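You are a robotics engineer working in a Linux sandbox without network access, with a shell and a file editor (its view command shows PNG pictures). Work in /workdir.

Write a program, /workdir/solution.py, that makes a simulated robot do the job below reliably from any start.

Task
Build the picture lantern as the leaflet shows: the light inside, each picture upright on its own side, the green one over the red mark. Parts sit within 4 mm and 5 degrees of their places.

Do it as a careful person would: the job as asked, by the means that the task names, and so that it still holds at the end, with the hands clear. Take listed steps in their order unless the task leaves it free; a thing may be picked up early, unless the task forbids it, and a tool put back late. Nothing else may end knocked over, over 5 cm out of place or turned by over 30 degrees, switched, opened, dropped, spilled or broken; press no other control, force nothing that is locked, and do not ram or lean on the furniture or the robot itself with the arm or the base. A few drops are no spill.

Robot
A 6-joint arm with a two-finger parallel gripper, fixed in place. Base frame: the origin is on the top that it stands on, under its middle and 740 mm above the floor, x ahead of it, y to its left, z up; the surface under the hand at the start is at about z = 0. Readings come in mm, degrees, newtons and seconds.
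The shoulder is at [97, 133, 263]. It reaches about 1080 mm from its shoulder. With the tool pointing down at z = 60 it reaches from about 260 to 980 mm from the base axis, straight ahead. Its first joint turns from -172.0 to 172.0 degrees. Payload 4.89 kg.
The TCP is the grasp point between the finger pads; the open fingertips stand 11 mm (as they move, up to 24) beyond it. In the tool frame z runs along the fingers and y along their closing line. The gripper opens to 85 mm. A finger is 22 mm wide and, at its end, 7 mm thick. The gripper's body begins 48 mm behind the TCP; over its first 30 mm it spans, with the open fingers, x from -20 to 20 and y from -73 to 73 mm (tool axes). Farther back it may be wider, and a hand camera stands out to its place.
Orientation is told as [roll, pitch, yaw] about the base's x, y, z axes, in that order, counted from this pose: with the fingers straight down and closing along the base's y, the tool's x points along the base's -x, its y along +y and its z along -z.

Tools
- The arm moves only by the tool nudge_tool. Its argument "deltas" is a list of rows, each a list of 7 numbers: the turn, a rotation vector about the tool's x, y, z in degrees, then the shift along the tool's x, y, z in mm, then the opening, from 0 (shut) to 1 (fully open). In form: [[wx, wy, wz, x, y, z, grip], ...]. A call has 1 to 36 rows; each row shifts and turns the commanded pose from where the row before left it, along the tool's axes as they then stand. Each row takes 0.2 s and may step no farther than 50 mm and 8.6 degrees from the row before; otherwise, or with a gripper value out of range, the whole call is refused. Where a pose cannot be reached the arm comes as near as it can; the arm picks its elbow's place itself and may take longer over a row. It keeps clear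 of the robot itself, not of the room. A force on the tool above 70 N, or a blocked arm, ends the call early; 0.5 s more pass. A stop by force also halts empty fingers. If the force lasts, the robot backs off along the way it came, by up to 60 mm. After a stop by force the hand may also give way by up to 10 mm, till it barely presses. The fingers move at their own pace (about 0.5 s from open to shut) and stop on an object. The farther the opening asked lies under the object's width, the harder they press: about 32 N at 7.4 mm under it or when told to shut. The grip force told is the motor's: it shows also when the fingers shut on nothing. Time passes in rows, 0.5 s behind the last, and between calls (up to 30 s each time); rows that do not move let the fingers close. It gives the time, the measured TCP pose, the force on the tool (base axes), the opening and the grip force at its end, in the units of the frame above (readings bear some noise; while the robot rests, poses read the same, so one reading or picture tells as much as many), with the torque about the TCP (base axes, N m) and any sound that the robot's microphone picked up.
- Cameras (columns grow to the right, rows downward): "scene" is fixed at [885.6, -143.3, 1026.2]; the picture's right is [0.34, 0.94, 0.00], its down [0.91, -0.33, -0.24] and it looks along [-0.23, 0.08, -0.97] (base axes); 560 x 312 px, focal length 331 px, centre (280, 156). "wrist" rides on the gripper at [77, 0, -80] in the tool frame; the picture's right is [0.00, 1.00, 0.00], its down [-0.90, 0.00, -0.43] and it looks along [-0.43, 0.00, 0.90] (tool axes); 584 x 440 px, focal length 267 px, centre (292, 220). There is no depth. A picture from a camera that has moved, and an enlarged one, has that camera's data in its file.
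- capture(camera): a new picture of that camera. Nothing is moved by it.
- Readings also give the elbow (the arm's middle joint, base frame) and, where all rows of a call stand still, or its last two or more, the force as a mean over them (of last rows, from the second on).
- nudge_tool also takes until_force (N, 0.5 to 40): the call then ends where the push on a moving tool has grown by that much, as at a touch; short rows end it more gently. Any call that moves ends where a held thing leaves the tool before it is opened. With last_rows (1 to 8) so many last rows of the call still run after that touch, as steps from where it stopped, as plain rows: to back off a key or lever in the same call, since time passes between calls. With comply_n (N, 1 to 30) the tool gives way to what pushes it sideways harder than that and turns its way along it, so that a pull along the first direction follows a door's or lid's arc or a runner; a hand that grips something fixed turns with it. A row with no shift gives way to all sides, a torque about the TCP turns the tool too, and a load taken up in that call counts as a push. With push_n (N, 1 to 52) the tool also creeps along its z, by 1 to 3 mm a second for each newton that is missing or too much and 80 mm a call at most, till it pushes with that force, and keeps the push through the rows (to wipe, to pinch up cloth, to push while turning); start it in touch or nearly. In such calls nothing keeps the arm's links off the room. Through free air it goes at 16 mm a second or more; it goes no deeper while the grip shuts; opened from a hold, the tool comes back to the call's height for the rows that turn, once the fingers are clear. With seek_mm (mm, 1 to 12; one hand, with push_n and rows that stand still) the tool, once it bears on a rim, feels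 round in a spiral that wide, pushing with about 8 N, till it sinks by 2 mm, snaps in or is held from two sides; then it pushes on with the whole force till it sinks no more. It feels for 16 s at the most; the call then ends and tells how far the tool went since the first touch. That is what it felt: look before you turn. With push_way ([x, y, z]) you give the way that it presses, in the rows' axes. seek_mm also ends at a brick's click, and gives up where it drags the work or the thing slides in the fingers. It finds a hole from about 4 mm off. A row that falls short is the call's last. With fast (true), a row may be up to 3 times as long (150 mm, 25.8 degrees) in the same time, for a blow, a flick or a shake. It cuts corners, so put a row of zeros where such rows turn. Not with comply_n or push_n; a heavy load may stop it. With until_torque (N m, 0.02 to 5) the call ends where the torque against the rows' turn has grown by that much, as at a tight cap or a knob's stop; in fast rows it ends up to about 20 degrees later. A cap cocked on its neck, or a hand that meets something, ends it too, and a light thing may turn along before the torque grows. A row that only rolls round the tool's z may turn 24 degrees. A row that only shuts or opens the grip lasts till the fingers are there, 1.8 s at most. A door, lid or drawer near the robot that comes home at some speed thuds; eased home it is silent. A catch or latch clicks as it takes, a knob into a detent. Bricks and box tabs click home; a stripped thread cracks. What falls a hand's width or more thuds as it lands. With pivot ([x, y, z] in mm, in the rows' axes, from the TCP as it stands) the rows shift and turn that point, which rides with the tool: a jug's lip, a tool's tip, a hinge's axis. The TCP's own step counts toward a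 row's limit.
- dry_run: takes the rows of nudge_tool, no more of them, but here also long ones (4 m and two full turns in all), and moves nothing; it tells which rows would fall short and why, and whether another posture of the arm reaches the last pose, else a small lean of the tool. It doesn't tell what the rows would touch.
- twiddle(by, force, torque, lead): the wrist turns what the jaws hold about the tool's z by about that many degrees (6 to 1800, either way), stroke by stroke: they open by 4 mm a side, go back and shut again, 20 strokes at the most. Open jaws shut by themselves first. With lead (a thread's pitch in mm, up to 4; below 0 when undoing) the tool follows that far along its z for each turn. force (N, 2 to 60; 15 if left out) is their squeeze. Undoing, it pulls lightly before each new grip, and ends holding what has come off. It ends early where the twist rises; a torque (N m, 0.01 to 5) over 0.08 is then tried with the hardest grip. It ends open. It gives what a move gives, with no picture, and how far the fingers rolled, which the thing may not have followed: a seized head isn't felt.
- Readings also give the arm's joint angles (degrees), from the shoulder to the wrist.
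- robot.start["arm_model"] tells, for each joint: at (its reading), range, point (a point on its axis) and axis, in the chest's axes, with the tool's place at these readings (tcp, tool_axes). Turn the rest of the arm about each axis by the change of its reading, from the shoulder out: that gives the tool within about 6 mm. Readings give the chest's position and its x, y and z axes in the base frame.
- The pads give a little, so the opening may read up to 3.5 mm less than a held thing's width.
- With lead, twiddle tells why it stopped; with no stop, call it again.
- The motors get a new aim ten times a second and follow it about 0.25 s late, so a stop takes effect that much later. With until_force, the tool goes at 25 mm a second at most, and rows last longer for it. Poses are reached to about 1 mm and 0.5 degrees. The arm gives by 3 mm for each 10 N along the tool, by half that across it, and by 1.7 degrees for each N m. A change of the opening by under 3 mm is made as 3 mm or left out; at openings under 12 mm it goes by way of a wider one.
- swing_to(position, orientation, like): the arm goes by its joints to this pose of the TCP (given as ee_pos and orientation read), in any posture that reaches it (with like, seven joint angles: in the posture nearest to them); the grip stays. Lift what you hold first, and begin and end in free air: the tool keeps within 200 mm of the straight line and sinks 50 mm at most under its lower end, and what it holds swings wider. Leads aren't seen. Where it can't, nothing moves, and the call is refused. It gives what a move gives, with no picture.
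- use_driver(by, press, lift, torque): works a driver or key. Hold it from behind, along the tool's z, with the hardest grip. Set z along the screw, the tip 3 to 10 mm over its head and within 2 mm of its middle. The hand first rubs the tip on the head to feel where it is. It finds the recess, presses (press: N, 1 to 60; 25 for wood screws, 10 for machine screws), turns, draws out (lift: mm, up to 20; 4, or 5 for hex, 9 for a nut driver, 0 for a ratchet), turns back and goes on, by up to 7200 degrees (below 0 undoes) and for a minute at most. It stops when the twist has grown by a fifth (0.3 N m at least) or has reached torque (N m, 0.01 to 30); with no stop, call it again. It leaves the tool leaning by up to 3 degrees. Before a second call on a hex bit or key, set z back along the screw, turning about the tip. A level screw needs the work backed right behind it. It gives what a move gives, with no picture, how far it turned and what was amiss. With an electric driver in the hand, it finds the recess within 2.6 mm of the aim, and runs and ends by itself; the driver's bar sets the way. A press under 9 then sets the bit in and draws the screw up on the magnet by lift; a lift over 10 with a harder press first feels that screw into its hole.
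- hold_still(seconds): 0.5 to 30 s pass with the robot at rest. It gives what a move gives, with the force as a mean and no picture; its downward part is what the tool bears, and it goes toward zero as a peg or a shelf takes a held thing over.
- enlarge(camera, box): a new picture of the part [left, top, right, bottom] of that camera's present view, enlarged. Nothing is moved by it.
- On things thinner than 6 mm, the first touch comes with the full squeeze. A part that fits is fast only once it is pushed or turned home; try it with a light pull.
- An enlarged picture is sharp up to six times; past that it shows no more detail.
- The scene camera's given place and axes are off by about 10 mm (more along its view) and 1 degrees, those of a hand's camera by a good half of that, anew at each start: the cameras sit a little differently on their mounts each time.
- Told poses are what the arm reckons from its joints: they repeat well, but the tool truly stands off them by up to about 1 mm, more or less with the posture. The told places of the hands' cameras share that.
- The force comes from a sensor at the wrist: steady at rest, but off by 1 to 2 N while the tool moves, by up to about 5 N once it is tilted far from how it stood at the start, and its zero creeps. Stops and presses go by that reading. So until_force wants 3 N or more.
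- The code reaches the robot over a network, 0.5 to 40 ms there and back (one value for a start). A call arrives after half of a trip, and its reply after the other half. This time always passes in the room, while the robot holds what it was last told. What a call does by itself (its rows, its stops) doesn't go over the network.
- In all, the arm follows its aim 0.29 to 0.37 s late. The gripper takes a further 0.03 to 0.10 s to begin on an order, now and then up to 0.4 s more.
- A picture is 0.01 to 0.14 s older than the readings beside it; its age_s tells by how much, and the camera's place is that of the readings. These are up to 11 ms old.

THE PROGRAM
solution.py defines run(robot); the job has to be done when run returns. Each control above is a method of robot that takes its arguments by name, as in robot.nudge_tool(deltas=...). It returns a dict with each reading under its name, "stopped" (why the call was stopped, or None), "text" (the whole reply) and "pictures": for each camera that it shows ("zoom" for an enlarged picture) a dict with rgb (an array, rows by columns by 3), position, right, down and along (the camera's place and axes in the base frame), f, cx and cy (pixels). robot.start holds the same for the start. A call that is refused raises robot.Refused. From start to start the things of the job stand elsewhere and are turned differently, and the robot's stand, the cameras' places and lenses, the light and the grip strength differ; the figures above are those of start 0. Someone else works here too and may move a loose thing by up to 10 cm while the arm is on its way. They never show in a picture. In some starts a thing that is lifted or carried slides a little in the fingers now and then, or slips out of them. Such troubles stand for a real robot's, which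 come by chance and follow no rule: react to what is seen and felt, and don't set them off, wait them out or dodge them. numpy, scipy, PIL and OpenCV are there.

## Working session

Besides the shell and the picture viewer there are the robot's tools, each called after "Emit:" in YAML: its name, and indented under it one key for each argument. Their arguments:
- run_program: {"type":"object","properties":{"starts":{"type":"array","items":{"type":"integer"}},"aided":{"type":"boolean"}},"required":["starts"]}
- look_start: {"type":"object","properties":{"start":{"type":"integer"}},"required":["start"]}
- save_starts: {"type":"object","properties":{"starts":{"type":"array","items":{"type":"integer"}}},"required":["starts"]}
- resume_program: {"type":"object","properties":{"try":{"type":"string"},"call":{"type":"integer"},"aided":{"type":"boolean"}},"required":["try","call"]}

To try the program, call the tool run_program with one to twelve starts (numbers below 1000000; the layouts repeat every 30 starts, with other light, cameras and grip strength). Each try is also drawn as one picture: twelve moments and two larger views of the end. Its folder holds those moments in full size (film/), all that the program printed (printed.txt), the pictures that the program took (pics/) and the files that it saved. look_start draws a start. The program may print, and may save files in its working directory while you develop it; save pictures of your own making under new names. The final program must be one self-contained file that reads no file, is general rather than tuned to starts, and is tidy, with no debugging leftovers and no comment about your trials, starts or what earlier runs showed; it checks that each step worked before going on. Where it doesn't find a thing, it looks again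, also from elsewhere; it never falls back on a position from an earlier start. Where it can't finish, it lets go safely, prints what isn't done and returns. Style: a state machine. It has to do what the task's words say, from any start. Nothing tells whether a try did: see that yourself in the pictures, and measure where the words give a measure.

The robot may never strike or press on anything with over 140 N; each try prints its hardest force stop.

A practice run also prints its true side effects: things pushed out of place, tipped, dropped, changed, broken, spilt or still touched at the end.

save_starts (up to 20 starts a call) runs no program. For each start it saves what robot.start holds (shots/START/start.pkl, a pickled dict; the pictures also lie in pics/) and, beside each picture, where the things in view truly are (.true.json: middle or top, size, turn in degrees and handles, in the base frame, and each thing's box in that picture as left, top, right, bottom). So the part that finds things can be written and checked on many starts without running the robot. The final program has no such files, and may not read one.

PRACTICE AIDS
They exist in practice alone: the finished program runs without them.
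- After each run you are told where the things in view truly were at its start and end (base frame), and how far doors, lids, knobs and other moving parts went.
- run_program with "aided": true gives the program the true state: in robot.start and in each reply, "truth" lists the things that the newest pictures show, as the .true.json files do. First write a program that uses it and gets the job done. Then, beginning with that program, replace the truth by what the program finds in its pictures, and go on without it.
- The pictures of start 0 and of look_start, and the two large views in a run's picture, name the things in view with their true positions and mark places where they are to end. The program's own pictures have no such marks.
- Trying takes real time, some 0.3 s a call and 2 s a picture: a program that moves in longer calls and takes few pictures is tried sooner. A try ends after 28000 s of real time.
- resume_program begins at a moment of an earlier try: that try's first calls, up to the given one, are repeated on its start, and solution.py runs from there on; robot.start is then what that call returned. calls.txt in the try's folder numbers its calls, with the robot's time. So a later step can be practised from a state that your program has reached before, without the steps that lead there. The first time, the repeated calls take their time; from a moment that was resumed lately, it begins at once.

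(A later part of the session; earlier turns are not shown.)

```bash
cd /workdir && cat src/c_vision.py; cat dev/hooks.py
```

```text
# ------------------------------------------------------------------ vision

# Weights of red, green and blue in which a thing stands out from what lies around it.
DARK, BLACK, RED, GREY, WHITE, PALE = np.float32([(-1.5, 0, 0.75), (-0.5, -0.5, 0), (1, -1, 0), (-1, 0, 1), (0, 0, 1),
                                                  (0.1, 0.45, 0.45)])


def circle(radius, height, count=36):
    return np.array([at_height(radius * heading(angle), height) for angle in np.arange(count) * 360 / count])


def border(half_x, half_y, height, margin=0.0, count=4):
    """Points along a rectangle's sides, set out from them by the margin."""
    shares = np.linspace(-0.75, 0.75, count)
    return np.vstack([grid((-half_x - margin, half_x + margin), shares * half_y, (height,)),
                      grid(shares * half_x, (-half_y - margin, half_y + margin), (height,))])


def falling(profiles, blur):
    """How steeply half-pixel profiles fall, to the pixel."""
    return -2 * gaussian_filter1d(profiles, 2 * blur, axis=1, order=1, mode='nearest')


@dataclass
class Shape:
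    """A convex body, with the tones that show its edges.

    To be searched for, it needs inner points and, for each, as many outer ones from which it stands out in its tone.
    The lower edges of a sunk shape are not to be trusted. A grooved one is alike at both ends.
    """
    corners: np.ndarray
    edge_tones: tuple
    tone: np.ndarray = None
    inner: np.ndarray = None
    outer: np.ndarray = None
    contrast: float = 0.4
    dim: float = 9.0
    period: float = 90.0
    sunk: bool = False
    side_points: int = 1
    grooved: bool = False
    offset: tuple = (0, 0, 0)
    bulk: np.ndarray = None
    boxes: list = None
    lies: bool = False

    def __post_init__(self):
        if self.bulk is None:
            self.bulk = self.corners
        if self.boxes is None:
            self.boxes = [grid(*zip(self.bulk.min(0), self.bulk.max(0)))]

    @property
    def middle(self):
        return (self.bulk.min(0) + self.bulk.max(0)) / 2

    @property
    def rest(self):
        """How it is turned when it has fallen on the table."""
        return pose(roll=90 * self.lies)

    @property
    def twins(self):
        """The turns after which it is as before."""
        turns = [pose(yaw=yaw) for yaw in np.arange(0, 360, self.period)]
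        return turns + [pose(2 * self.middle, roll=180) @ turn for turn in turns if self.grooved]

    def above(self, height):
        """What shows of the shape when it stands this deep in something."""
        return replace(self, corners=np.maximum(self.corners, (-np.inf, -np.inf, height)), sunk=True)


@dataclass
class Match:
    """A fitted pose, the share of its outline that was in view, and the share of that which lay on an edge.

    The merit ranks it among others.
    """
    frame: np.ndarray
    seen: float
    support: float
    merit: float

    def holds(self, support=0.6, seen=0.4):
        return self.support >= support and self.seen >= seen


class View:
    """A picture with its camera and a mask of the pixels that nothing known hides."""

    def __init__(self, picture, mount=np.eye(4)):
        self.rgb = picture['rgb'].astype(np.float32)
        self.told = pose(picture['position'])
        axes = np.column_stack([picture[name] for name in ('right', 'down', 'along')])
        self.told[:3, :3] = Rotation.from_matrix(axes).as_matrix()
        self.camera = self.told @ mount
        self.focal = picture['f']
        self.centre = np.array([picture['cx'], picture['cy']]) - 0.5
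        self.free = np.pad(np.ones(np.subtract(self.rgb.shape[:2], 4), np.uint8), 2)

    def project(self, points, camera=None):
        local = carry(inverse(self.camera if camera is None else camera), points)
        return self.centre + self.focal * local[..., :2] / np.maximum(local[..., 2:], 1.0)

    def behind(self, solids):
        """The same view with these convex things masked."""
        other = copy.copy(self)
        other.free = self.free.copy()
        for solid in solids:
            hull = cv2.convexHull(np.int32(np.clip(self.project(solid), -30000, 30000)))
            cv2.fillConvexPoly(other.free, hull, 0)
        return other

    def pick(self, image, pixels):
        rows = np.clip(np.rint(pixels[..., 1]), 0, image.shape[0] - 1).astype(np.intp)
        columns = np.clip(np.rint(pixels[..., 0]), 0, image.shape[1] - 1).astype(np.intp)
        return image[rows, columns]

    def shows(self, points):
        return self.pick(self.free, self.project(points)) > 0

    def colours(self, points):
        """Logarithmic colours, whose differences don't depend on exposure or cast."""
        return np.log(self.pick(cv2.blur(self.rgb, (3, 3)), self.project(points)) + 8)

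    def scores(self, shape, frames):
        """From -1 to 1: how well the shape stands out at each of these poses."""
        image = np.log(cv2.blur(self.rgb, (3, 3)) + shape.dim) @ shape.tone
        image[self.free == 0] = np.nan
        scores = []
        for some in np.array_split(frames, 1 + len(frames) // 4000):
            inner, outer = (self.pick(image, self.project(carry_each(some, points)))
                            for points in (shape.inner, shape.outer))
            outer = np.fmax.reduce(outer.reshape(len(some), -1, len(shape.inner)), 1)
            votes = np.clip((inner - outer) / shape.contrast, -1, 1)
            scores.append(np.nansum(votes, 1) / np.maximum(np.isfinite(votes).sum(1), 0.7 * len(shape.inner)))
        return np.concatenate(scores)

    def search(self, shape, around, reach, step, yaws, count=3):
        """The best distinct poses of a standing shape within reach of a point, each with its score."""
        shifts = grid(span(reach, step), span(reach, step), (0,))
        shifts = shifts[np.linalg.norm(shifts, axis=1) <= reach + step / 2]
        moves = screws(np.hstack([shifts, 0 * shifts]))
        table = np.array([self.scores(shape, moves @ pose(around, yaw)) for yaw in yaws])
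        found = []
        for _ in range(count):
            near_best = np.argwhere(table >= table.max() - 0.02)
            turn, index = np.unravel_index(table.argmax(), table.shape)
            ties = near_best[np.linalg.norm(shifts[near_best[:, 1]] - shifts[index], axis=1) < 3 * step]
            yaw = np.mean(nearest(np.asarray(yaws)[ties[:, 0]], yaws[turn], shape.period))
            found.append((table.max(), pose(around + shifts[ties[:, 1]].mean(0), yaw)))
            table[:, np.linalg.norm(shifts - shifts[index], axis=1) < 4 * step] = -1
        return found

    def outline(self, shape, frame):
        """Points of the shape along its silhouette, with their outward directions in the picture."""
        pixels = self.project(carry(frame, shape.corners + shape.offset))
        ring = cv2.convexHull(np.float32(pixels), returnPoints=False).ravel()
        low = shape.corners[:, 2] < shape.corners[:, 2].min() + 0.1
        points, normals = [], []
        for first, second in zip(ring, np.roll(ring, -1)):
            side = pixels[second] - pixels[first]
            if (shape.sunk and low[first] and low[second]) or length(side) < 1:
                continue
            normal = np.array([side[1], -side[0]]) / length(side)
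            normal *= np.sign(normal @ (pixels[first] - pixels.mean(0)))
            count = int(np.clip(length(side) / 4, shape.side_points, 24))
            for share in 0.04 + 0.92 * (np.arange(count) + 0.5) / count:
                points.append(shape.corners[first] + share * (shape.corners[second] - shape.corners[first]))
                normals.append(normal)
        points, normals = np.reshape(points, (-1, 3)), np.reshape(normals, (-1, 2))
        if shape.grooved:
            aside = np.abs(points[:, :2]).min(1)
            points[aside < 1.7, :2] = np.clip(points[aside < 1.7, :2], -5, 5)
            plain = (aside < 1.7) | (aside > 4)
            points, normals = points[plain], normals[plain]
        return points + shape.offset, normals

    def trace(self, shape, frame, reach):
        """Looks across the silhouette, up to reach pixels, for the shape's edge."""
        points, normals = self.outline(shape, frame)
        pixels = self.project(carry(frame, points))
        offsets = span(reach + 8, 0.5)
        across = pixels[:, None] + normals[:, None] * offsets[:, None]
        along = (normals[:, ::-1] * (1, -1))[:, None]
        profile = np.mean([cv2.remap(self.rgb, np.float32(across + side * along), None, cv2.INTER_LINEAR,
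                                     borderMode=cv2.BORDER_REPLICATE) for side in (-1, 0, 1)], 0)
        tones = np.transpose(shape.edge_tones)
        fall = falling(profile @ tones, 1)
        relative = np.log(profile + shape.dim) @ tones
        sharpness = maximum_filter1d(falling(relative, 1) - falling(relative, 3.5), 7, axis=1)
        peaks = (fall >= np.roll(fall, 1, 1)) & (fall > np.roll(fall, -1, 1)) & (fall > 2) & (sharpness > 0.015)
        peaks &= ((np.abs(offsets) <= reach) & (self.pick(self.free, across) > 0))[..., None]
        merit = np.where(peaks, sharpness * np.exp(-(offsets[:, None] / reach) ** 2), 0)
        step, tone = merit.max(2).argmax(1), merit.max(1).argmax(1)
        before, peak, after = (fall[np.arange(len(points)), step + by, tone] for by in (-1, 0, 1))
        offset = offsets[step] + 0.25 * (before - after) / np.minimum(before - 2 * peak + after, -1e-6)
        shown = self.pick(self.free, pixels) > 0
        found = shown & peaks.any((1, 2))
        edge = pixels + normals * offset[:, None]
        facing = np.rint(np.arctan2(*normals.T) * 2 / np.pi).astype(int) % 4
        return Edges(self, points[found], edge[found], normals[found], facing[found],
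                     np.bincount(facing[shown], minlength=4), len(points))

    def scale_at(self, frame):
        """Pixels to the mm."""
        return self.focal / length(place_of(frame) - place_of(self.camera))


@dataclass
class Edges:
    """Points of a shape and the edge pixels found for them in one view.

    facing tells to which of the picture's four sides each is turned; shown counts the points in view by side.
    """
    view: View
    points: np.ndarray
    pixels: np.ndarray
    normals: np.ndarray
    facing: np.ndarray
    shown: np.ndarray
    total: int

    def misses(self, frame, camera=None):
        return ((self.view.project(carry(frame, self.points), camera) - self.pixels) * self.normals).sum(1)


def judge(traced, frame, slack):
    """The Match for a pose; the outline's short sides weigh about as much as its long ones."""
    shown = sum(edges.shown for edges in traced)
    facing = np.concatenate([edges.facing for edges in traced])
    misses = np.concatenate([edges.misses(frame) for edges in traced]) / slack
    weights = (np.minimum(shown, 8) / np.maximum(shown, 1))[facing] / max(np.minimum(shown, 8).sum(), 1)
    seen = shown.sum() / max(sum(edges.total for edges in traced), 1)
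    return Match(frame, seen, support=weights @ (np.abs(misses) < 1), merit=weights @ (1 / (1 + 4 * misses ** 2)))


def narrowing(first, last):
    """Search ranges that shrink from the first to the last."""
    return np.geomspace(max(first, last), last, 2 + int(np.log2(max(first / last, 1)) * 1.5))


def robust_solution(misses, values, reach):
    """The values, each of which is expected within 1 of zero, that leave the most misses small."""
    scale = max(0.6, reach / 4)
    steps = np.eye(len(values))
    for _ in range(6):
        miss = misses(values)
        slopes = np.column_stack([(misses(values + 1e-3 * step) - miss) / 1e-3 for step in steps])
        weighted = slopes.T / (scale ** 2 + miss ** 2) / 4
        values = values - np.linalg.solve(weighted @ slopes + steps, weighted @ miss + values)
    return values


def fit(sights, guess, spread, error, pivot=None):
    """Fits a pose to the edges in pairs of a view and a shape.

    spread gives the freedom of its three shifts and three turns about the pivot, error how far off
    the outline may lie at first.
    """
    pivot = guess if pivot is None else pivot
    spread, rest = np.asarray(spread, float), inverse(pivot) @ guess
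    free = np.eye(6)[spread > 0] * spread

    def frame_for(values):
        return pivot @ screw(values @ free) @ rest

    def misses(values):
        frame = frame_for(values)
        return np.concatenate([edges.misses(frame) for edges in traced])

    values = np.zeros(len(free))
    scale = max(view.scale_at(guess @ pose(shape.corners.mean(0))) for view, shape in sights)
    slack = max(1.5, 0.6 * scale)
    for reach in narrowing(error * scale, 1.6 * slack):
        traced = [view.trace(shape, frame_for(values), reach) for view, shape in sights]
        values = robust_solution(misses, values, reach)
    match = judge(traced, frame_for(values), slack)
    return replace(match, merit=match.merit - 0.01 * values @ values)


def best(matches):
    return max(matches, key=lambda match: match.merit)


def spot(view, shape, around, reach, step, spread, yaws=None, count=3):
    """The matches of a shape within reach of a point, the best first."""
    if yaws is None:
        yaws = np.arange(0, shape.period, np.degrees(1.5 * step / np.abs(shape.corners[:, :2]).max()))
    ranked = []
    for score, guess in view.search(shape, around, reach, step, yaws, count):
        if score > 0.5:
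            match = fit([(view, shape)], guess, spread, 1.5 * step)
            score = view.scores(shape, match.frame[None])[0]
            if score > 0.5 and match.holds(0.7):
                ranked.append((-score - match.support, len(ranked), match))
    return [match for *_, match in sorted(ranked)]


def standing_out(views, shape, frames):
    """The score of each pose in the views that show it best."""
    scores = np.sort([view.scores(shape, frames) for view in views], 0)[::-1]
    return np.average(scores, 0, (1, 1, 0.3)[:len(views)])


def hunt(views, shape, around, reach, rise):
    """A dozen poses, the best first, in which a fallen thing stands out in the views.

    They are bred from random poses within reach of a point, with their lowest corner up to rise above it.
    """
    random = np.random.default_rng(0)
    count = int((20000 + 2 * reach ** 2) * rise / 30)
    middle = pose(shape.middle)
    radius, side, lean, yaw, tilt, lift = random.random((6, count))
    zero = np.zeros(count)
    places = reach * np.sqrt(radius) * [np.cos(2 * np.pi * side), np.sin(2 * np.pi * side)]
    tilts = 95 * tilt ** (3 - 2 * lift) * [np.cos(2 * np.pi * lean), np.sin(2 * np.pi * lean)]
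    frames = (pose(around) @ screws(np.c_[places.T, zero, zero, zero, 360 * yaw])
              @ screws(np.c_[zero, zero, zero, tilts.T, zero]) @ shape.rest @ inverse(middle))
    frames[:, 2, 3] += around[2] + rise * lift ** 2 - carry_each(frames, shape.bulk)[..., 2].min(1)

    def rate(frames):
        sunk = np.maximum(0, -3 - carry_each(frames, shape.bulk)[..., 2].min(1))
        return standing_out(views, shape, frames) - sunk / 50

    scores = rate(frames)
    for kept, stride in zip(np.geomspace(600, 12, 20).astype(int), np.geomspace(8, 0.7, 20)):
        parents = frames[np.argsort(-scores)[:kept]]
        brood = 6000 // kept
        steps = stride * random.normal(size=(kept, brood, 6)) * (1, 1, 1, 1.3, 1.3, 1.3)
        steps *= random.random(steps.shape) < 0.6
        steps[:, 0] = 0
        children = np.repeat(parents, brood, 0) @ middle @ screws(steps.reshape(-1, 6)) @ inverse(middle)
        rated = rate(children)
        fittest = rated.reshape(kept, brood).argmax(1) + brood * np.arange(kept)
        frames, scores = children[fittest], rated[fittest]
    return list(frames[np.argsort(-scores)])


def calibrate(views, shape, frames):
    """How the camera sits on its mount, from several views of one thing that stands on the table.

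    frames holds the thing's pose as each view shows it. Gives the mount and the thing's Match.
    """
    free = np.diag([8, 8, 8, 1, 1, 1, 20, 20, 0, 0, 0, 5.0])
    free = free[free.any(1)]
    traced = [view.trace(shape, frame, 4) for view, frame in zip(views, frames)]

    def unpack(values):
        return screw((values @ free)[:6]), upright(frames[0]) @ screw((values @ free)[6:])

    def misses(values):
        mount, frame = unpack(values)
        return np.concatenate([edges.misses(frame, edges.view.told @ mount) for edges in traced])

    values = np.zeros(len(free))
    for reach in (40, 10, 4, 2.5):
        values = robust_solution(misses, values, reach)
        mount, frame = unpack(values)
        for view in views:
            view.camera = view.told @ mount
        if reach <= 10:
            traced = [view.trace(shape, frame, 4) for view in views]
    return mount, min((judge([edges], frame, 2) for edges in traced), key=lambda match: match.support)


class Eye:
    """The wrist camera."""

    def __init__(self, robot, arm):
        self.robot, self.arm = robot, arm
        self.whole = View(robot.start['pictures']['wrist'])
        self.seat = inverse(arm.pose) @ self.whole.told
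        self.mount = np.eye(4)
        self.doubt = 14.0

    def align(self, tools, views):
        """Takes out the level shift between the told places of tool and camera; the newest view comes last."""
        turns = np.vstack([np.hstack([tool[:2, :2], np.eye(2)]) for tool in tools])
        misses = np.concatenate([(view.told - tool @ self.seat)[:2, 3] for tool, view in zip(tools, views)])
        self.arm.shift_zero(at_height(np.linalg.lstsq(turns, misses, rcond=None)[0][2:], 0))
        self.seat = inverse(self.arm.pose) @ views[-1].told

    def viewpoint(self, target, yaw, distance, pitch=0.0, slant=15.0):
        """The tool pose from which the camera sees the target this far off, clear of the fingers."""
        tool = hand_pose((0, 0, 0), yaw, pitch)
        sight = distance * np.array([-np.sin(np.radians(slant)), 0, np.cos(np.radians(slant))])
        return shifted(tool, target - carry(tool, place_of(self.seat) + sight))

    def lined_up(self, tool, target, slant):
        """The tool pose, moved level and square to its closing line until the camera sees the target at this slant."""
        normal = tool[:3, :3] @ (np.cos(np.radians(slant)), 0, np.sin(np.radians(slant)))
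        way = np.cross(tool[:3, 1], Z)
        return shifted(tool, way * (normal @ (target - carry(tool, place_of(self.seat)))) / (normal @ way))

    def look(self, points=None, room=20.0):
        """A new view with the hand masked; it is enlarged on the points, with room around them, if any are given."""
        if points is None:
            picture = self.robot.capture(camera='wrist')['pictures']['wrist']
        else:
            points = np.reshape(points, (-1, 1, 3)) + room * np.vstack([np.eye(3), -np.eye(3)])
            pixels = self.whole.project(points.reshape(-1, 3), self.arm.pose @ self.seat @ self.mount)
            full = np.array(self.whole.rgb.shape[1::-1])
            low, high = np.clip(pixels.min(0), 0, full), np.clip(pixels.max(0), 0, full)
            size = full * np.clip(np.max((high - low) / full), 0.25, 1)
            corner = np.clip((low + high - size) / 2, 0, full - size)
            box = [int(v) for v in (*corner, *(corner + size))]
            picture = self.robot.enlarge(camera='wrist', box=box)['pictures']['zoom']
        hand = hand_solids(self.arm.opening, self.doubt)
        return View(picture, self.mount).behind(carry(self.arm.pose, solid) for solid in hand)


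# ================= development hooks (not part of the final file) =================
import pickle, zlib, time as _time
_LOG=dict(views=[],fits=[],calls=[]); _NOW=dict(state='',part='',b=None,truth=None); _OUT=open('trace.txt','w')
np.set_printoptions(precision=1,suppress=True,linewidth=200)
def _say(*a): print(*a,file=_OUT,flush=True)
_View_init=View.__init__
def _vi(self,picture,mount=np.eye(4)):
    _View_init(self,picture,mount); self.id=len(_LOG['views']); b=_NOW['b']
    _LOG['views'].append(dict(pic=picture,mount=mount,state=_NOW['state'],part=_NOW['part'],truth=_NOW['truth'],
        tool=b.arm.pose if b else None,opening=b.arm.opening if b else None,doubt=b.eye.doubt if b else None,
        world={t.name:(t.frame,getattr(t.bearer,'name','hand' if t.bearer else None)) for t in (b.scene.known() if b else []) if t.local is not None}))
View.__init__=_vi
_fit=fit
def _forced(r): return ['post %d'%r.integers(1,5)]+['%s picture'%c for c in r.permutation(list(SIDES))[:2]]+[['light'],['roof'],['roof']][r.integers(3)]
def _name(shape): return next((n for n,v in globals().items() if isinstance(v,Shape) and v.bulk is shape.bulk),'?')
_QUIET=[0]; _ALL=[]; _DROP=[]; _RNG=None; _FORCE=0; _RESUME=None; _UNTIL=True
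def _line(m):
    f=m.info; piv=f['pivot'] if f['pivot'] is not None else f['guess']
    _say('    fit v%d %s seen %.2f sup %.2f mer %.2f d'%(f['view'],f['shape'],m.seen,m.support,m.merit),unscrew(inverse(piv)@m.frame@inverse(f['guess'])@piv),'at',place_of(m.frame),'yaw %.1f tilt %.1f'%(yaw_of(m.frame),tilt_of(m.frame)))
    _LOG['fits'].append(f)
def fit(sights,guess,spread,error,pivot=None):
    m=_fit(sights,guess,spread,error,pivot); view,shape=sights[0]
    m.info=dict(view=view.id,shape=_name(shape),guess=guess,spread=spread,error=error,low=shape.corners[:,2].min(),pivot=pivot,frame=m.frame,seen=m.seen,support=m.support,
        free=zlib.compress(np.packbits(view.free).tobytes()),
        sights=[(v.id,zlib.compress(np.packbits(v.free).tobytes()),dict(vars(sh))) for v,sh in sights])
    _ALL.append(m.info); del _ALL[:-200]
    if not _QUIET[0] and pivot is None: _line(m)
    return m
_best=best
def best(matches):
    _QUIET[0]+=1; ms=list(matches); _QUIET[0]-=1
    m=_best(ms)
    if not hasattr(m,'info'): m.info=next(x for x in _ALL[::-1] if x['frame'] is m.frame)
    if not _QUIET[0] and hasattr(m,'info'): _line(m); _say('      merits',' '.join('%.2f'%x.merit for x in ms[:16]))
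    return m
class _Spy:
    def __init__(s,r): s.r=r; s.start=r.start; s.Refused=r.Refused; s.n=0
    def __getattr__(s,name):
        f=getattr(s.r,name)
        def g(**k):
            b=_NOW['b']; forced=False
            if name=='nudge_tool' and _NOW['state']=='CARRY' and len(k['deltas'])>12 and b.part.name in _DROP and not b.grip.makeshift:
                _DROP.remove(b.part.name); n=min(int(_RNG.integers(7,17)),len(k['deltas'])-3); forced=True
                rows=[list(x) for x in k['deltas'][:n+3]]
                for x in rows[n-3:]: x[6]=max(12.5,b.grip.width+4)/85
                k=dict(deltas=rows)
            r=f(**k); s.n+=1
            if forced: r=dict(r,stopped='forced drop'); b.arm.asked_opening=b.grip.opening
            if 'truth' in r and name in('capture','enlarge'): _NOW['truth']=r['truth']
            if name=='nudge_tool':
                extra=[l for l in r['text'].split('\n') if any(w in l for w in ('heard','leant','reach','left the','slid','slip'))]
                _say('  #%d'%s.n,len(k['deltas']),'rows',k.get('until_force',''),np.array(r['ee_pos']),np.array(r['orientation']),'F',np.array(r['force']),'op',r['opening'],'t %.0f'%r['clock'],(r['stopped'] or '')[:150],' | '.join(extra)[:200])
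            if name=='hold_still': _say('  weigh',np.array(r['force']))
            if name=='dry_run' and 'every row' not in r['text']: _say('  dry:',r['text'][:200].replace('\n',' '))
            return r
        return g
def _wrap(st):
    f=getattr(Builder,st.name.lower())
    def g(self):
        _NOW['state']=st.name; _NOW['part']=self.part.name if self.part else ''
        _say(st.name,_NOW['part'],'call',self.robot.n)
        if st.name in ('SEARCH','RECOVER','APPROACH','CARRY','LAY_DOWN','REGRIP'): _LOG.setdefault('snaps',{}).setdefault(self.robot.n,(st.name,_snap(self)))
        try:
            r=f(self)
        except Exception as e:
            _say('  !!',repr(e)); raise
        if st.name=='TELL_PICTURES' and r is State.CHOOSE: _say('  slots',[round(p.local[1,3]) for p in self.scene.pictures],'' if [round(p.local[1,3]) for p in self.scene.pictures]==[23,-69,69,-23] else 'WRONG SLOTS')
        if st.name=='CALIBRATE': _say('  mount',unscrew(self.eye.mount),'zero',self.arm.zero,'seat',place_of(self.eye.seat))
        if st.name=='CARRY' and self.part.bearer is self.arm: _say('  in hand',place_of(self.part.local),'tilt %.1f'%(180-tilt_of(self.part.local)))
        if st.name=='APPROACH' and self.grip and self.grip.makeshift: _say('  grip',place_of(self.grip.local),'slant in part %.0f'%slant_of(self.grip.local),'slant %.0f twist %.0f'%(slant_of(self.arm.aim),self.arm.twist(self.arm.aim)))
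        if st.name=='SEARCH' and self.part.local is not None: _say('  found',carry(self.part.frame,self.part.shape.middle),'axis',self.part.frame[:3,2].round(2).tolist(),'spots',len(self.bare_spots),'truth',[t['centre'] for t in _NOW['truth'] or [] if length(t['centre']-carry(self.part.frame,self.part.shape.middle))<25])
        return r
    setattr(Builder,st.name.lower(),g)
for _st in State:
    if hasattr(Builder,_st.name.lower()): _wrap(_st)
def _snap(b):
    w={t.name:(t.local,getattr(t.bearer,'name','hand' if t.bearer else None),getattr(t,'origin',None),getattr(t,'lost_at',None)) for t in [b.scene.leaflet,b.scene.base,b.scene.tray]+b.scene.parts}
    return dict(zero=b.arm.zero,world=w,mount=b.eye.mount,seat=b.eye.seat,shift=b.leaflet_shift.copy(),part=b.part.name,grip=b.grip and b.grip in b.part.kind.grasps and vars(b.grip),taken=b.taken,spots=b.bare_spots,asked=b.arm.asked_opening,start={k:b.robot.start[k] for k in('arm_model','chest position')})
def _restore(b,s):
    ts={t.name:t for t in [b.scene.leaflet,b.scene.base,b.scene.tray]+b.scene.parts}; ts['hand']=b.arm
    for n,(l,br,o,*la) in s['world'].items(): ts[n].local,ts[n].bearer,ts[n].origin,ts[n].lost_at=l,ts.get(br),o,la[0] if la else s['lost_at']
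    b.eye.mount,b.eye.seat,b.eye.doubt,b.leaflet_shift,b.part=s['mount'],s['seat'],1.0,s['shift'],ts[s['part']]
    b.grip=min(b.part.kind.grasps,key=lambda g:np.abs(g.local-s['grip']['local']).sum()) if s['grip'] else None
    b.arm.shift_zero(s.get('zero',np.zeros(3)))
    b.taken,b.bare_spots,b.arm.asked_opening=s['taken'],s['spots'],s['asked']
def run(robot):
    global _RNG
    _RNG=np.random.default_rng(_FORCE+int(abs(sum(robot.start['ee_pos']))*10)+int(robot.start.get('pictures',{}).get('wrist',dict(rgb=np.zeros(1)))['rgb'].sum()))
    if _FORCE: _DROP.extend(_forced(_RNG))
    if _RESUME:
        import base64
        call,(state,snap)=pickle.loads(base64.b64decode(_RESUME)); spy=_Spy(robot); spy.n=call
        spy.start=dict(robot.start,**snap['start']); spy.start['pictures']=robot.capture(camera='wrist')['pictures']; spy.n+=1; spy.start['stopped']=None
        b=Builder(spy); _restore(b,snap); _NOW['b']=b; first=[State[state]]
        b.find_leaflet=lambda: first[0]
        if _UNTIL:
            ch=b.choose
            b.choose=lambda: State.DONE if b.part.bearer is b.scene.base else ch()
    else:
        b=Builder(_Spy(robot)); _NOW['b']=b
    if _FORCE:
        at=b.after_trouble
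        b.after_trouble=lambda st,tr: (at(st,tr),State.GIVE_UP)[1] if b.troubles[st,b.part]>=5 and st in (State.SEARCH,State.APPROACH,State.LAY_DOWN) else at(st,tr)
    t=_time.time()
    try: b.run()
    finally:
        for v in _LOG['views']:
            v['pic']=dict(v['pic']); v['pic']['rgb']=cv2.imencode('.png',v['pic']['rgb'])[1]
        pickle.dump(_LOG,open('log.pkl','wb'))
        print('calls',b.robot.n,'pictures',len(_LOG['views']),'real s',round(_time.time()-t))
```

```bash
cd /workdir && for r in runs/032_*; do echo -n "$r: "; grep weigh $r/trace.txt | awk '{gsub(/[\[\]]/,""); printf "%s ", $NF}' ; echo; done; cat runs/032_start147/printed.txt; grep -n "came up" -B22 runs/032_start147/trace.txt | cut -c1-190 | head -90
```

```text
runs/032_start140: 0.6 -0.5 -0.9 0.3 -0.5 0.2 -0.6 -0.3 -0.8 -0.5 -0.6 -0.9 -1.1 0. -1.8 -0.2 -1.4 0.1 
runs/032_start141: 0.7 0.2 -0.1 1.1 0. 0.5 -0.2 0.3 0.1 0.3 -0.5 0.7 0.1 0.5 0.4 0.4 0.3 0.9 
runs/032_start142: 0. -1.4 -1.1 -0.6 -1.8 -1. -2. -1.1 -1.9 -0.5 -1.5 -0.8 -1.6 -0.3 -1.9 -0.6 -1.3 -0.6 
runs/032_start143: 0.5 1.9 0.6 -0.7 0.6 -0.2 0.9 -0.1 1.2 -0.1 1.3 -0.3 0.6 -0.8 0.3 -0.3 0.4 0.4 1.4 
runs/032_start144: 1.5 0.3 -0.2 0.3 -0.5 0.9 -0.7 1. 0.1 -0.1 0.3 -0.1 0.8 -0.2 0.7 0.2 0.4 -0.2 1. 1.4 
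runs/032_start145: 0. 0. -1. -0.4 -1.3 -0.1 -1. -0.3 -1.2 -0.4 -1.3 -0.6 -0.8 -0.7 -1. -0.5 -1.1 -0.5 
runs/032_start146: -0.1 -0.2 -1.3 -0.5 -1.5 -0.2 -1.3 -0.9 -1.2 -0.5 -0.8 -0.1 -0.9 -0.3 -1.1 -0.6 -0.6 -0.4 
runs/032_start147: -0.6 -0.2 -0.6 0.4 -1.5 0.8 -1.5 -1.1 -1. 0. -1. 0.4 -1.3 3.4 -1. 3.8 1. -1.2 -0.7 -0.8 0.4 -1.3 0. -0.7 0. 
runs/032_start148: 0.6 0.4 -0.1 1. 0.1 0.5 0.1 0.2 -0.2 0.7 -0.3 0.3 0.2 0.2 -0.4 0.7 0.1 0.2 
runs/032_start149: 0.3 -0.2 -0.7 -0.1 -1.5 -0.3 -1. 0. -1. -0.2 -0.6 -0.3 -1. -0.8 -1.1 -0.3 -1.1 -0.4 -0.5 
runs/032_start160: 0.7 -0.3 -1.2 0. -0.2 0.4 -0.9 0.8 -0.8 0.3 -0.4 0.3 -0.9 0.6 -1. 0.1 0.3 1.3 
GRASP (post 3): the tray came up with it
CARRY (blue picture): a move ended early (stopped in row 13: the held thing left the tool; the commanded pose is now the measured one)
CARRY (blue picture): a move ended early (stopped in row 34: the held thing left the tool; the commanded pose is now the measured one)
LAY_DOWN (blue picture): a move ended early (stopped in row 8: the held thing left the tool; the commanded pose is now the measured one)
GRASP (orange picture): the tray came up with it
The lantern is built.
calls 417 pictures 83 real s 725
180-  #100 1 rows  [611.6 -43.8 112.5] [  0.2   0.1 -23.7] F [-0.1 -0.3  0.4] op 40.1 t 180  
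181-  #101 5 rows  [611.3 -43.9 147.2] [  0.2   0.1 -23.7] F [ 0.1 -1.1 -0.7] op 40.1 t 181  
182-  #102 2 rows  [611.7 -43.8 174.5] [  0.2   0.1 -23.7] F [ 0.9 -0.7 -1. ] op 40.1 t 182  
183-CHECK post 2 call 102
184-  #103 2 rows  [611.7 -43.8 174.4] [ -0.1  -0.3 -23.2] F [ 0.  -1.  -0.7] op 40.1 t 183  
185-    fit v24 POST seen 1.00 sup 0.86 mer 0.75 d [-0.4  0.  -0.9  0.5  0.  -0. ] at [612.7 -43.    5.1] yaw 66.5 tilt 0.5
186-      merits 0.75
187-CHOOSE post 2 call 104
188-APPROACH post 3 call 104
189-  #106 11 rows  [790.1 139.6 174.2] [-0.2  0.4 43.3] F [ 0.5 -0.7  0. ] op 40.1 t 189  
190-    fit v25 TRAY seen 0.62 sup 1.00 mer 0.93 d [-0.1 -0.   0.   0.   0.  -0.1] at [787.4 197.7   0. ] yaw 43.3 tilt 0.0
191-    fit v25 POST seen 1.00 sup 0.75 mer 0.61 d [-0.2 -0.1 -0.1  0.2  0.  -0.1] at [791.3 139.4   3.9] yaw 43.2 tilt 0.2
192-      merits 0.61
193-GRASP post 3 call 107
194-  #108 2 rows  [790.7 138.5 174.1] [ 0.3  0.2 43.3] F [ 0.8 -0.4  0.7] op 40.1 t 190  
195-  weigh [ 0.5 -0.5  0.8]
196-  #110 11 rows 6 [790.5 138.6 121.1] [ 0.3  0.3 43.3] F [ 1.  -0.1  0.5] op 40.1 t 194  
197-  #111 3 rows 6 [790.4 138.8 110.2] [ 0.3  0.3 43.3] F [ 0.8 -0.2  0.2] op 40.1 t 195  
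198-  #112 1 rows  [790.5 138.7 110.4] [ 0.3  0.2 43.3] F [ 1.3 -0.2  0.4] op 20.1 t 196  
199-  #113 5 rows  [790.6 138.8 135. ] [ 0.3  0.3 43.3] F [ 0.5 -0.9 -1.6] op 20.1 t 198  
200-  weigh [ 0.7 -1.1 -1.5]
201-  #115 7 rows 4 [790.4 138.9 110.2] [ 0.3  0.3 43.3] F [0.1 0.1 1.9] op 20.1 t 201  
202:  !! Trouble('the tray came up with it')
--
446-  #293 5 rows  [532.3  40.2 180. ] [  0.8 -45.9 -23.7] F [-0.3  2.2 -0.2] op 85.3 t 501  
447-  #294 2 rows  [532.7  40.1 180.9] [  0.8 -45.9 -23.7] F [0.1 2.3 0.3] op 85.3 t 502  
448-CHECK blue picture call 294
449-  #295 16 rows  [548.4  34.2 180.7] [  -0.2   -0.3 -113.3] F [ 0.2 -0.4 -0.3] op 85.3 t 506  
450-    fit v63 PANEL seen 1.00 sup 0.87 mer 0.85 d [-0.2 -0.6 -0.  -0.3 -0.1 -0.1] at [547.9  34.5  26. ] yaw -113.5 tilt 0.3
451-      merits 0.85 0.55 0.71 0.71 0.43
452-CHOOSE blue picture call 296
453-APPROACH orange picture call 296
454-  #298 23 rows  [882.  191.9 174.8] [-0.1  0.1 43.4] F [ 0.1 -0.4 -0.3] op 16.3 t 512  
455-    fit v64 TRAY seen 0.56 sup 0.98 mer 0.96 d [-0.3  0.6  0.   0.   0.   0. ] at [787.4 197.3   0. ] yaw 43.5 tilt 0.0
456-    fit v64 PANEL seen 1.00 sup 0.84 mer 0.78 d [ 0.4  0.5  0.  -0.2  0.  -0.1] at [882.7 193.4   4.1] yaw 43.4 tilt 3.2
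457-      merits 0.15 0.11 0.24 0.34 0.48 0.78 0.12
458-GRASP orange picture call 299
459-  #300 2 rows  [888.2 185.6 173.6] [ 3.3  0.1 43.4] F [0.6 0.6 1. ] op 16.3 t 513  
460-  weigh [0.1 0.5 1. ]
461-  #302 16 rows 6 [885.8 188.8  97. ] [ 3.3  0.1 43.4] F [ 0.6 -0.6 -0.4] op 16.3 t 518  
462-  #303 4 rows 6 [884.5 190.4  85.6] [ 3.2  0.1 43.4] F [ 0.7 -1.1  0.2] op 16.3 t 519  
463-  #304 2 rows  [881.9 192.7  85.2] [ 0.1 -0.1 43.5] F [ 0.5 -1.1 -0.2] op 16.3 t 520  
464-  #305 1 rows  [881.9 192.7  85.2] [ 0.1 -0.1 43.5] F [ 0.5 -1.  -0.3] op 2.7 t 521  
465-  #306 5 rows  [881.1 192.3 110.1] [ 0.1 -0.1 43.5] F [ 0.4 -0.2 -0.9] op 2.7 t 523  
466-  weigh [ 0.2 -0.2 -1.2]
467-  #308 7 rows 4 [882.1 192.7  85.2] [ 0.1 -0.1 43.5] F [ 0.4 -0.7  0.3] op 2.7 t 526  
468:  !! Trouble('the tray came up with it')
```

```bash
cd /workdir && cat runs/031_start130/printed.txt | head -20; grep -n "GRASP" -A9 runs/031_start130/trace.txt | cut -c1-150 | sed -n 50,110p
```

```text
GRASP (light): it is not between the fingers
CARRY (orange picture): the base is not in sight
CARRY (orange picture): the base is not in sight
CARRY (orange picture): the base is not in sight
CARRY (orange picture): the base is not in sight
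CARRY (orange picture): the base is not in sight
CARRY (orange picture): the base is not in sight
CARRY (orange picture): the base is not in sight
CARRY (orange picture): the base is not in sight
Not done: orange picture, yellow picture, green picture, roof.
calls 242 pictures 61 real s 402
235-  #130 5 rows  [854.8 204.6 134.8] [ 0.2  0.2 45.1] F [ 0.3 -0.2  0. ] op 20.2 t 230  
236-CARRY post 3 call 130
237-  #132 15 rows  [691.3 112.2 276.5] [ 0.1 -0.1 48.4] F [0.  0.1 0. ] op 20.2 t 233  
238-    fit v32 BASE seen 0.95 sup 0.91 mer 0.86 d [ 0.2 -0.9  0.   0.   0.   0. ] at [701.7  56.    0. ] yaw 48.4 tilt 0.0
239-    fit v33 POST seen 0.59 sup 0.89 mer 0.84 d [-0.7 -0.  -0.1  0.  -0.1 -0. ] at [692.4 114.1 170. ] yaw 48.4 tilt 0.2
--
261:GRASP post 4 call 147
262-  #148 2 rows  [791.2 267.6 175.3] [ 0.3 -0.1 45.3] F [ 0.  -0.8  0. ] op 40.0 t 255  
263-  #149 11 rows 6 [790.9 268.  121.7] [ 0.3 -0.1 45.3] F [ 0.5 -0.3  0.6] op 40.0 t 258  
264-  #150 3 rows 6 [791.4 267.9 110.2] [ 0.3 -0.1 45.3] F [ 0.  -0.4  0.3] op 40.0 t 259  
265-  #151 1 rows  [791.6 268.  110.5] [ 0.2  0.3 45.3] F [0.9 0.3 1.5] op 20.2 t 260  
266-  #152 5 rows  [791.2 268.2 134.5] [ 0.2  0.4 45.3] F [ 0.2 -0.2  0.2] op 20.2 t 262  
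267-CARRY post 4 call 152
268-  #154 20 rows  [759.3  63.9 274.9] [  0.    0.1 -41.6] F [-0.1  0.3  0.1] op 20.2 t 267  
269-    fit v36 BASE seen 0.86 sup 0.91 mer 0.82 d [-0.2  0.1  0.   0.   0.   0. ] at [701.5  55.9   0. ] yaw 48.5 tilt 0.0
270-    fit v37 POST seen 0.59 sup 0.94 mer 0.85 d [-0.3  0.1 -0.2 -0.1  0.1  0. ] at [760.2  65.  168.5] yaw -41.6 tilt 0.1
--
292:GRASP blue picture call 169
293-  #170 2 rows  [880.1 325.3 175.5] [ 0.   0.  45.4] F [0.3 0.3 0.4] op 15.8 t 289  
294-  #171 16 rows 6 [881.5 326.9  97.2] [ 0.   0.  45.4] F [0.1 0.1 0.6] op 15.8 t 292  
295-  #172 4 rows 6 [880.6 325.1  85. ] [ 0.   0.  45.4] F [0.4 0.4 0.3] op 15.8 t 294  
296-  #173 1 rows  [880.9 325.5  85.3] [ 0.  -0.1 45.4] F [-0.1  1.3  0.4] op 2.9 t 295  
297-  #174 5 rows  [880.9 325.2 109.7] [ 0.   0.  45.4] F [-0.1 -0.4 -0.2] op 2.9 t 296  
298-CARRY blue picture call 174
299-  #176 32 rows  [649.   62.8 251.4] [   0.    -0.2 -131.2] F [-0.4  0.3  0.2] op 2.9 t 304  
300-    fit v40 BASE seen 0.38 sup 0.91 mer 0.70 d [ 0.3  0.3  0.   0.   0.  -0.2] at [701.5  56.4   0. ] yaw 48.3 tilt 0.0
301-    fit v41 PANEL seen 0.59 sup 0.79 mer 0.55 d [ 0.1 -0.1 -0.  -0.1  0.  -0.4] at [649.7  63.9 170.2] yaw -130.8 tilt 0.2
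--
323:GRASP orange picture call 191
324-  #192 3 rows  [951.5 254.2 171.1] [ 3.4 -9.6 44.8] F [0.1 0.2 0.1] op 15.8 t 331  
325-  #193 15 rows 6 [949.8 255.3  96.6] [ 3.4 -9.6 44.8] F [0.4 0.  0.4] op 15.8 t 334  
326-  #194 3 rows 6 [948.2 257.3  84.8] [ 3.4 -9.6 44.8] F [-0.3 -0.3  0.5] op 15.8 t 336  
327-  #195 1 rows  [947.9 256.6  84.9] [ 3.3 -9.6 44.7] F [-0.9 -0.1  0.8] op 3.2 t 336  
328-  #196 5 rows  [948.4 257.5 109.5] [ 3.  -9.8 44.9] F [ 0.  -0.1 -3.4] op 2.9 t 338  
329-CARRY orange picture call 196
330-  #198 20 rows  [692.6   2.3 254.6] [ -0.4   0.1 -41.7] F [ 0.5  0.3 -3.3] op 2.9 t 343  
331-    fit v44 BASE seen 0.41 sup 0.07 mer 0.03 d [ 0.3 -5.6  0.   0.   0.  -0.7] at [705.9  52.9   0. ] yaw 47.6 tilt 0.0
332-    fit v45 BASE seen 0.44 sup 0.22 mer 0.19 d [-2.8  0.5  0.   0.   0.   2.3] at [616.   62.9   0. ] yaw 49.5 tilt 0.0
```

```bash
cd /workdir && cat runs/032_start143/printed.txt; sed -n 1,200p runs/032_start143/trace.txt | cut -c1-210 | awk '/^APPROACH light/{f=1} f' | head -110
```

```text
GRASP (light): it is not between the fingers
SEAT (light): it stopped 6 mm over its seat
SEAT (light): it stopped 4 mm over its seat
The lantern is built.
calls 325 pictures 64 real s 590
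APPROACH light call 28
  #30 17 rows  [404.7 147.5 175.1] [ 0.   0.  -0.1] F [ 0.5 -0.5  0.4] op 72.0 t 62  
    fit v11 LIGHT seen 1.00 sup 0.97 mer 0.79 d [-0.5 -0.8 -0.4  0.   0.   0. ] at [404.4 146.4   2.1] yaw 0.0 tilt 0.0
      merits 0.79 0.64
  #32 9 rows 8 [406.  145.7  92.5] [-0.1  0.1 -0.1] F [-0.4 -0.6  0.7] op 72.0 t 66  
    fit v12 LIGHT seen 1.00 sup 0.95 mer 0.82 d [-0.2 -0.1 -1.3  0.   0.   0. ] at [404.2 146.3   0.9] yaw 0.0 tilt 0.0
      merits 0.82 0.62
GRASP light call 33
  #34 2 rows  [405.3 146.   93.4] [-0.1  0.1 -0.1] F [ 0.  -0.4  0.5] op 72.0 t 67  
  weigh [ 0.1 -0.3  0.5]
  #36 11 rows 6 [405.1 146.4  42.7] [-0.1  0.1 -0.1] F [0.3 0.  0.2] op 72.0 t 71  
  #37 3 rows 6 [405.6 145.   30.5] [-0.1  0.1 -0.1] F [0.  0.4 1.1] op 72.0 t 72  
  #38 1 rows  [405.5 145.   30.4] [ 0.   0.1 -0.1] F [0.  0.4 1.2] op 0.0 t 74  
  !! Trouble('it is not between the fingers')
RECOVER light call 38
  #39 1 rows  [405.5 145.   30.4] [ 0.   0.1 -0.1] F [0.1 0.4 1.1] op 72.0 t 75  
  #40 16 rows  [405.2 144.9 174.8] [ 0.   0.1 -0.1] F [0.4 0.1 0.4] op 72.0 t 79  
CHOOSE light call 40
SEARCH light call 40
  #42 19 rows  [420.2 176.6 512.8] [  0.2  -3.8 -55.7] F [ 0.5 -0.2  0.2] op 85.2 t 83  
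    fit v13 BASE seen 1.00 sup 0.90 mer 0.76 d [-0.5  0.5  0.   0.   0.   0. ] at [568.2 168.8   0. ] yaw 62.9 tilt 0.0
    fit v13 TRAY seen 0.58 sup 1.00 mer 0.93 d [-0.7 -0.3  0.   0.   0.   0. ] at [747.2 370.4   0. ] yaw 42.2 tilt 0.0
    fit v13 LIGHT seen 1.00 sup 1.00 mer 0.84 d [0.8 0.2 0.6 0.  0.  0. ] at [444.8 223.2   2.6] yaw 0.0 tilt 0.0
    fit v13 LIGHT seen 0.97 sup 0.46 mer 0.26 d [-7.1 -1.3 -0.   0.   0.   0. ] at [335.6  53.    2. ] yaw 0.0 tilt 0.0
    fit v13 LIGHT seen 0.92 sup 0.36 mer 0.28 d [-2.7  0.6  0.1  0.   0.   0. ] at [688.  420.9   2.1] yaw 0.0 tilt 0.0
    fit v13 LIGHT seen 0.75 sup 0.54 mer 0.38 d [-0.4 -2.9  0.   0.   0.   0. ] at [714.4 243.4   2. ] yaw 0.0 tilt 0.0
    fit v13 LIGHT seen 1.00 sup 0.34 mer 0.26 d [ 2.7 -0.4  0.   0.   0.   0. ] at [  30.5 -105.1    2. ] yaw 0.0 tilt 0.0
    fit v13 LIGHT seen 0.55 sup 0.33 mer 0.22 d [-5.2  3.8  0.   0.   0.   0. ] at [ -46.5 -151.9    2. ] yaw 0.0 tilt 0.0
    fit v13 LIGHT seen 0.89 sup 0.41 mer 0.29 d [3.5 2.3 0.  0.  0.  0. ] at [613.2 353.6   2. ] yaw 0.0 tilt 0.0
    fit v13 LIGHT seen 1.00 sup 0.16 mer 0.14 d [-0.6 -2.1 -0.   0.   0.   0. ] at [ 57.1 -88.8   2. ] yaw 0.0 tilt 0.0
    fit v13 LIGHT seen 1.00 sup 0.28 mer 0.19 d [-5.  -0.8  0.   0.   0.   0. ] at [ 67.8 -39.5   2. ] yaw 0.0 tilt 0.0
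    fit v13 LIGHT seen 0.67 sup 0.37 mer 0.28 d [ 2.4  3.7 -0.   0.   0.   0. ] at [687.2 328.    2. ] yaw 0.0 tilt 0.0
  #45 11 rows  [446.9 230.6 213.9] [  0.1   0.  -97.7] F [0.5 0.6 1.1] op 85.2 t 86  
  #48 17 rows  [438.1 220.8 213.2] [ 0.3  0.  12.4] F [ 0.7 -0.1 -0.3] op 85.2 t 91  
  #51 17 rows  [450.2 216.4 213.6] [  0.2   0.  122.4] F [-0.2  0.1  0.3] op 85.2 t 95  
    fit v14 LIGHT seen 1.00 sup 0.69 mer 1.45 d [-1.  -2.7 -5.7  2.3  5.9 -0. ] at [444.1 225.5   3.2] yaw -38.1 tilt 18.0
      merits 1.43 0.17 0.72 1.40 1.45 1.42 1.16 1.24 1.40 1.36 1.43 1.41 1.41 1.41 1.40
    fit v14 LIGHT seen 1.00 sup 0.69 mer 1.49 d [-0.4  0.3 -1.4  0.3  1.8  0. ] at [444.1 225.7   3.5] yaw -37.2 tilt 18.6
      merits 1.45 1.49 1.47 1.45 1.49 1.48 1.49 1.49 1.49 1.48 1.49 1.49 1.47
    fit v14 LIGHT seen 1.00 sup 0.69 mer 1.49 d [-0.4  0.3 -1.4  0.3  1.8  0. ] at [444.1 225.7   3.5] yaw -37.2 tilt 18.6
      merits 1.49 1.49 1.48 1.48 1.49 1.48 1.49 1.47 1.49 1.49 1.48 1.49 1.47
    fit v14 LIGHT seen 1.00 sup 0.70 mer 1.50 d [ 0.7 -0.2  2.   0.7  0.1  0.3] at [444.  225.6   3.4] yaw -40.6 tilt 18.6
      merits 1.49 1.48 1.50 1.48 1.49 1.48 1.48 1.49 1.48 1.49 1.48 1.49 1.47
  found [446.4 222.6  14.8] axis [0.2, -0.25, 0.95] spots 30 truth []
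APPROACH light call 52
  #54 25 rows  [446.3 211.8 176.4] [  3.3  18.5 -40.4] F [1.5 0.4 2. ] op 72.0 t 105  
    fit v17 LIGHT seen 1.00 sup 0.70 mer 0.47 d [ 0.9 -0.8 -3.8 -0.   0.   0. ] at [444.9 224.8  -0.3] yaw 170.4 tilt 18.6
      merits 0.47 0.31
  #56 9 rows 8 [450.  215.   87.9] [  3.3  18.5 -40.4] F [1.2 0.4 1.8] op 72.0 t 109  
    fit v18 LIGHT seen 1.00 sup 0.75 mer 0.40 d [-0.1 -0.1  1.3 -0.   0.   0. ] at [444.8 224.7   0.9] yaw 170.4 tilt 18.6
      merits 0.40 0.31
GRASP light call 57
  #58 2 rows  [450. 215.  88.] [  3.3  18.5 -40.4] F [1.3 0.3 1.9] op 72.0 t 110  
  weigh [1.5 0.3 1.9]
  #60 10 rows 6 [451.6 215.2  42.1] [  3.3  18.5 -40.4] F [1.4 0.3 2. ] op 72.0 t 114  
  #61 4 rows 6 [452.4 216.8  29.7] [  3.3  18.5 -40.4] F [1.  0.5 1.9] op 72.0 t 115  
  #62 1 rows  [452.4 216.7  29.9] [  3.4  18.3 -40.4] F [1.5 0.3 1.6] op 50.0 t 117  
  #63 5 rows  [452.1 217.   54.7] [  3.4  18.3 -40.4] F [1.3 0.5 1.2] op 50.0 t 119  
CARRY light call 63
  #65 16 rows  [614.3 171.5 207. ] [-0.3  0.2  3.1] F [ 0.2  0.2 -0.1] op 50.0 t 123  
    fit v19 BASE seen 0.97 sup 0.91 mer 0.85 d [ 0.1  0.   0.   0.   0.  -0. ] at [568.9 169.2   0. ] yaw 62.9 tilt 0.0
    fit v20 LIGHT seen 0.74 sup 0.73 mer 0.45 d [ 0.6  0.2 -2.8 -0.   0.1 -0. ] at [612.4 172.  179.2] yaw -147.1 tilt 0.5
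      merits 0.45 0.35 0.27 0.27 0.27 0.21 0.14 0.11 0.10
  in hand [ 0.7  0.1 27.8] tilt 0.2
SEAT light call 67
  #68 5 rows  [570.2 168.9 207.7] [ 0.2 -0.1  3.1] F [ 1.1 -0.2 -0.1] op 50.0 t 125  
  #69 14 rows 6 [570.5 167.2  77.3] [ 0.2 -0.1  3.1] F [ 0.7 -0.2  0.5] op 50.0 t 131  
  #70 3 rows 6 [571.3 169.3  66.8] [ 0.2 -0.1  3.1] F [ 0.2 -0.2  1. ] op 50.0 t 132  
  #71 6 rows 6 [571.6 168.5  60.1] [0.3 0.  3.1] F [0.1 0.3 0.5] op 50.0 t 134 stopped in row 6: the force on the tool changed by as much as was asked; the commanded pose now lies on the row's line, as far alon
  !! Trouble('it stopped 6 mm over its seat')
RECOVER light call 71
  #72 15 rows  [570.1 167.8 197.7] [ 0.2 -0.1  3.1] F [ 0.5 -0.1 -0.5] op 50.0 t 138  
CARRY light call 72
  #74 4 rows  [615.4 170.8 197.8] [-0.1 -0.3  3.1] F [ 0.4  0.  -0.1] op 50.0 t 139  
    fit v21 BASE seen 0.93 sup 0.90 mer 0.86 d [-0.4  0.1  0.   0.   0.  -0. ] at [568.7 168.9   0. ] yaw 62.9 tilt 0.0
    fit v22 LIGHT seen 0.73 sup 0.94 mer 0.57 d [ 1.8 -0.6  2.   0.3 -0.4 -0. ] at [612.1 170.7 168. ] yaw -147.1 tilt 0.8
      merits 0.18 0.25 0.28 0.57 0.43 0.29 0.23 0.11 0.23 0.35 0.53 0.38 0.31 0.21 0.25 0.32
  in hand [ 2.3 -0.6 29.8] tilt 0.5
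SEAT light call 76
  #77 5 rows  [572.  168.3 198.1] [0.2 0.2 3.1] F [0.9 0.  0.1] op 50.0 t 143  
  #78 12 rows 6 [572.2 169.1  79.4] [0.2 0.2 3.1] F [ 0.6 -0.1  0.3] op 50.0 t 148  
  #79 3 rows 6 [572.3 169.   69. ] [0.2 0.2 3.1] F [0.2 0.3 0.3] op 50.0 t 149  
  #80 6 rows 6 [572.6 168.4  60.1] [0.2 0.2 3.1] F [-1.1 -2.3  3.5] op 50.0 t 151  
  #81 4 rows 9 [572.6 168.4  60.1] [0.2 0.2 3.1] F [ 0.3 -0.6  1.7] op 50.0 t 152 stopped in row 3: the force on the tool changed by as much as was asked; the commanded pose now lies on the row's line, as far a
  !! Trouble('it stopped 4 mm over its seat')
RECOVER light call 81
  #82 15 rows  [572.9 170.  198.9] [0.2 0.2 3.1] F [ 0.6 -0.3 -0.2] op 50.0 t 156  
CARRY light call 82
  #84 4 rows  [616.2 171.  198.3] [-0.1 -0.1  3.1] F [ 0.  -0.3  0. ] op 50.0 t 158  
    fit v23 BASE seen 0.92 sup 0.90 mer 0.81 d [ 0.2 -0.2  0.   0.   0.  -0. ] at [569. 169.   0.] yaw 62.9 tilt 0.0
    fit v24 LIGHT seen 0.76 sup 1.00 mer 0.82 d [ 1.3  0.   1.6  0.1 -0.  -0. ] at [614.6 170.9 166.9] yaw -146.9 tilt 6.5
      merits 0.20 0.82 0.77 0.64 0.46 0.34 0.21 0.21 0.74 0.67 0.53 0.36 0.22 -0.01 0.32 0.59
  in hand [ 0.5 -0.6 31.4] tilt 6.4
SEAT light call 86
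  #87 5 rows  [576.2 169.3 197.9] [0.6 6.3 3.1] F [ 1.2 -0.3  0.4] op 50.0 t 161  
  #88 12 rows 6 [575.  169.5  80.1] [0.6 6.3 3.1] F [ 0.9 -0.5  0.8] op 50.0 t 166  
  #89 3 rows 6 [575.9 168.3  70. ] [0.6 6.3 3.1] F [ 0.6 -0.1  0.8] op 50.0 t 168  
  #90 5 rows 6 [574.5 169.2  60.5] [0.5 6.5 3.1] F [-1.7 -1.5  1.1] op 50.0 t 169  
  #91 4 rows 9 [574.7 169.   57.8] [0.7 6.4 3.1] F [0.  0.  1.5] op 50.0 t 171 stopped in row 4: the force on the tool changed by as much as was asked; the commanded pose now lies on the row's line, as far alon
  #92 1 rows  [574.7 169.   57.7] [0.7 6.3 3.1] F [0.8 0.3 1. ] op 72.8 t 172  
  #93 5 rows  [574.7 168.8  92.8] [0.7 6.3 3.1] F [ 0.6 -0.1  0.2] op 72.8 t 173  
  #94 5 rows  [575.4 169.3 175.7] [0.7 6.3 3.1] F [ 0.7 -0.1  0.5] op 72.8 t 175  
CHECK light call 94
  #95 2 rows  [570.8 168.7 175.5] [0.  0.3 3.1] F [0.3 0.3 0.2] op 72.8 t 176  
    fit v25 LIGHT seen 1.00 sup 0.93 mer 0.83 d [-0.   1.   2.3  0.1 -0.2 -0. ] at [568.  169.4  28.3] yaw 62.8 tilt 0.2
      merits 0.83
CHOOSE light call 96
APPROACH post 1 call 96
  #98 8 rows  [708.4 273.5 174.9] [ 0.2  0.1 42.1] F [ 0.3 -0.1  0.7] op 39.6 t 181  
    fit v26 TRAY seen 0.42 sup 0.98 mer 0.89 d [ 0.3 -0.2  0.   0.   0.  -0.1] at [747.9 371.2   0. ] yaw 42.2 tilt 0.0
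```

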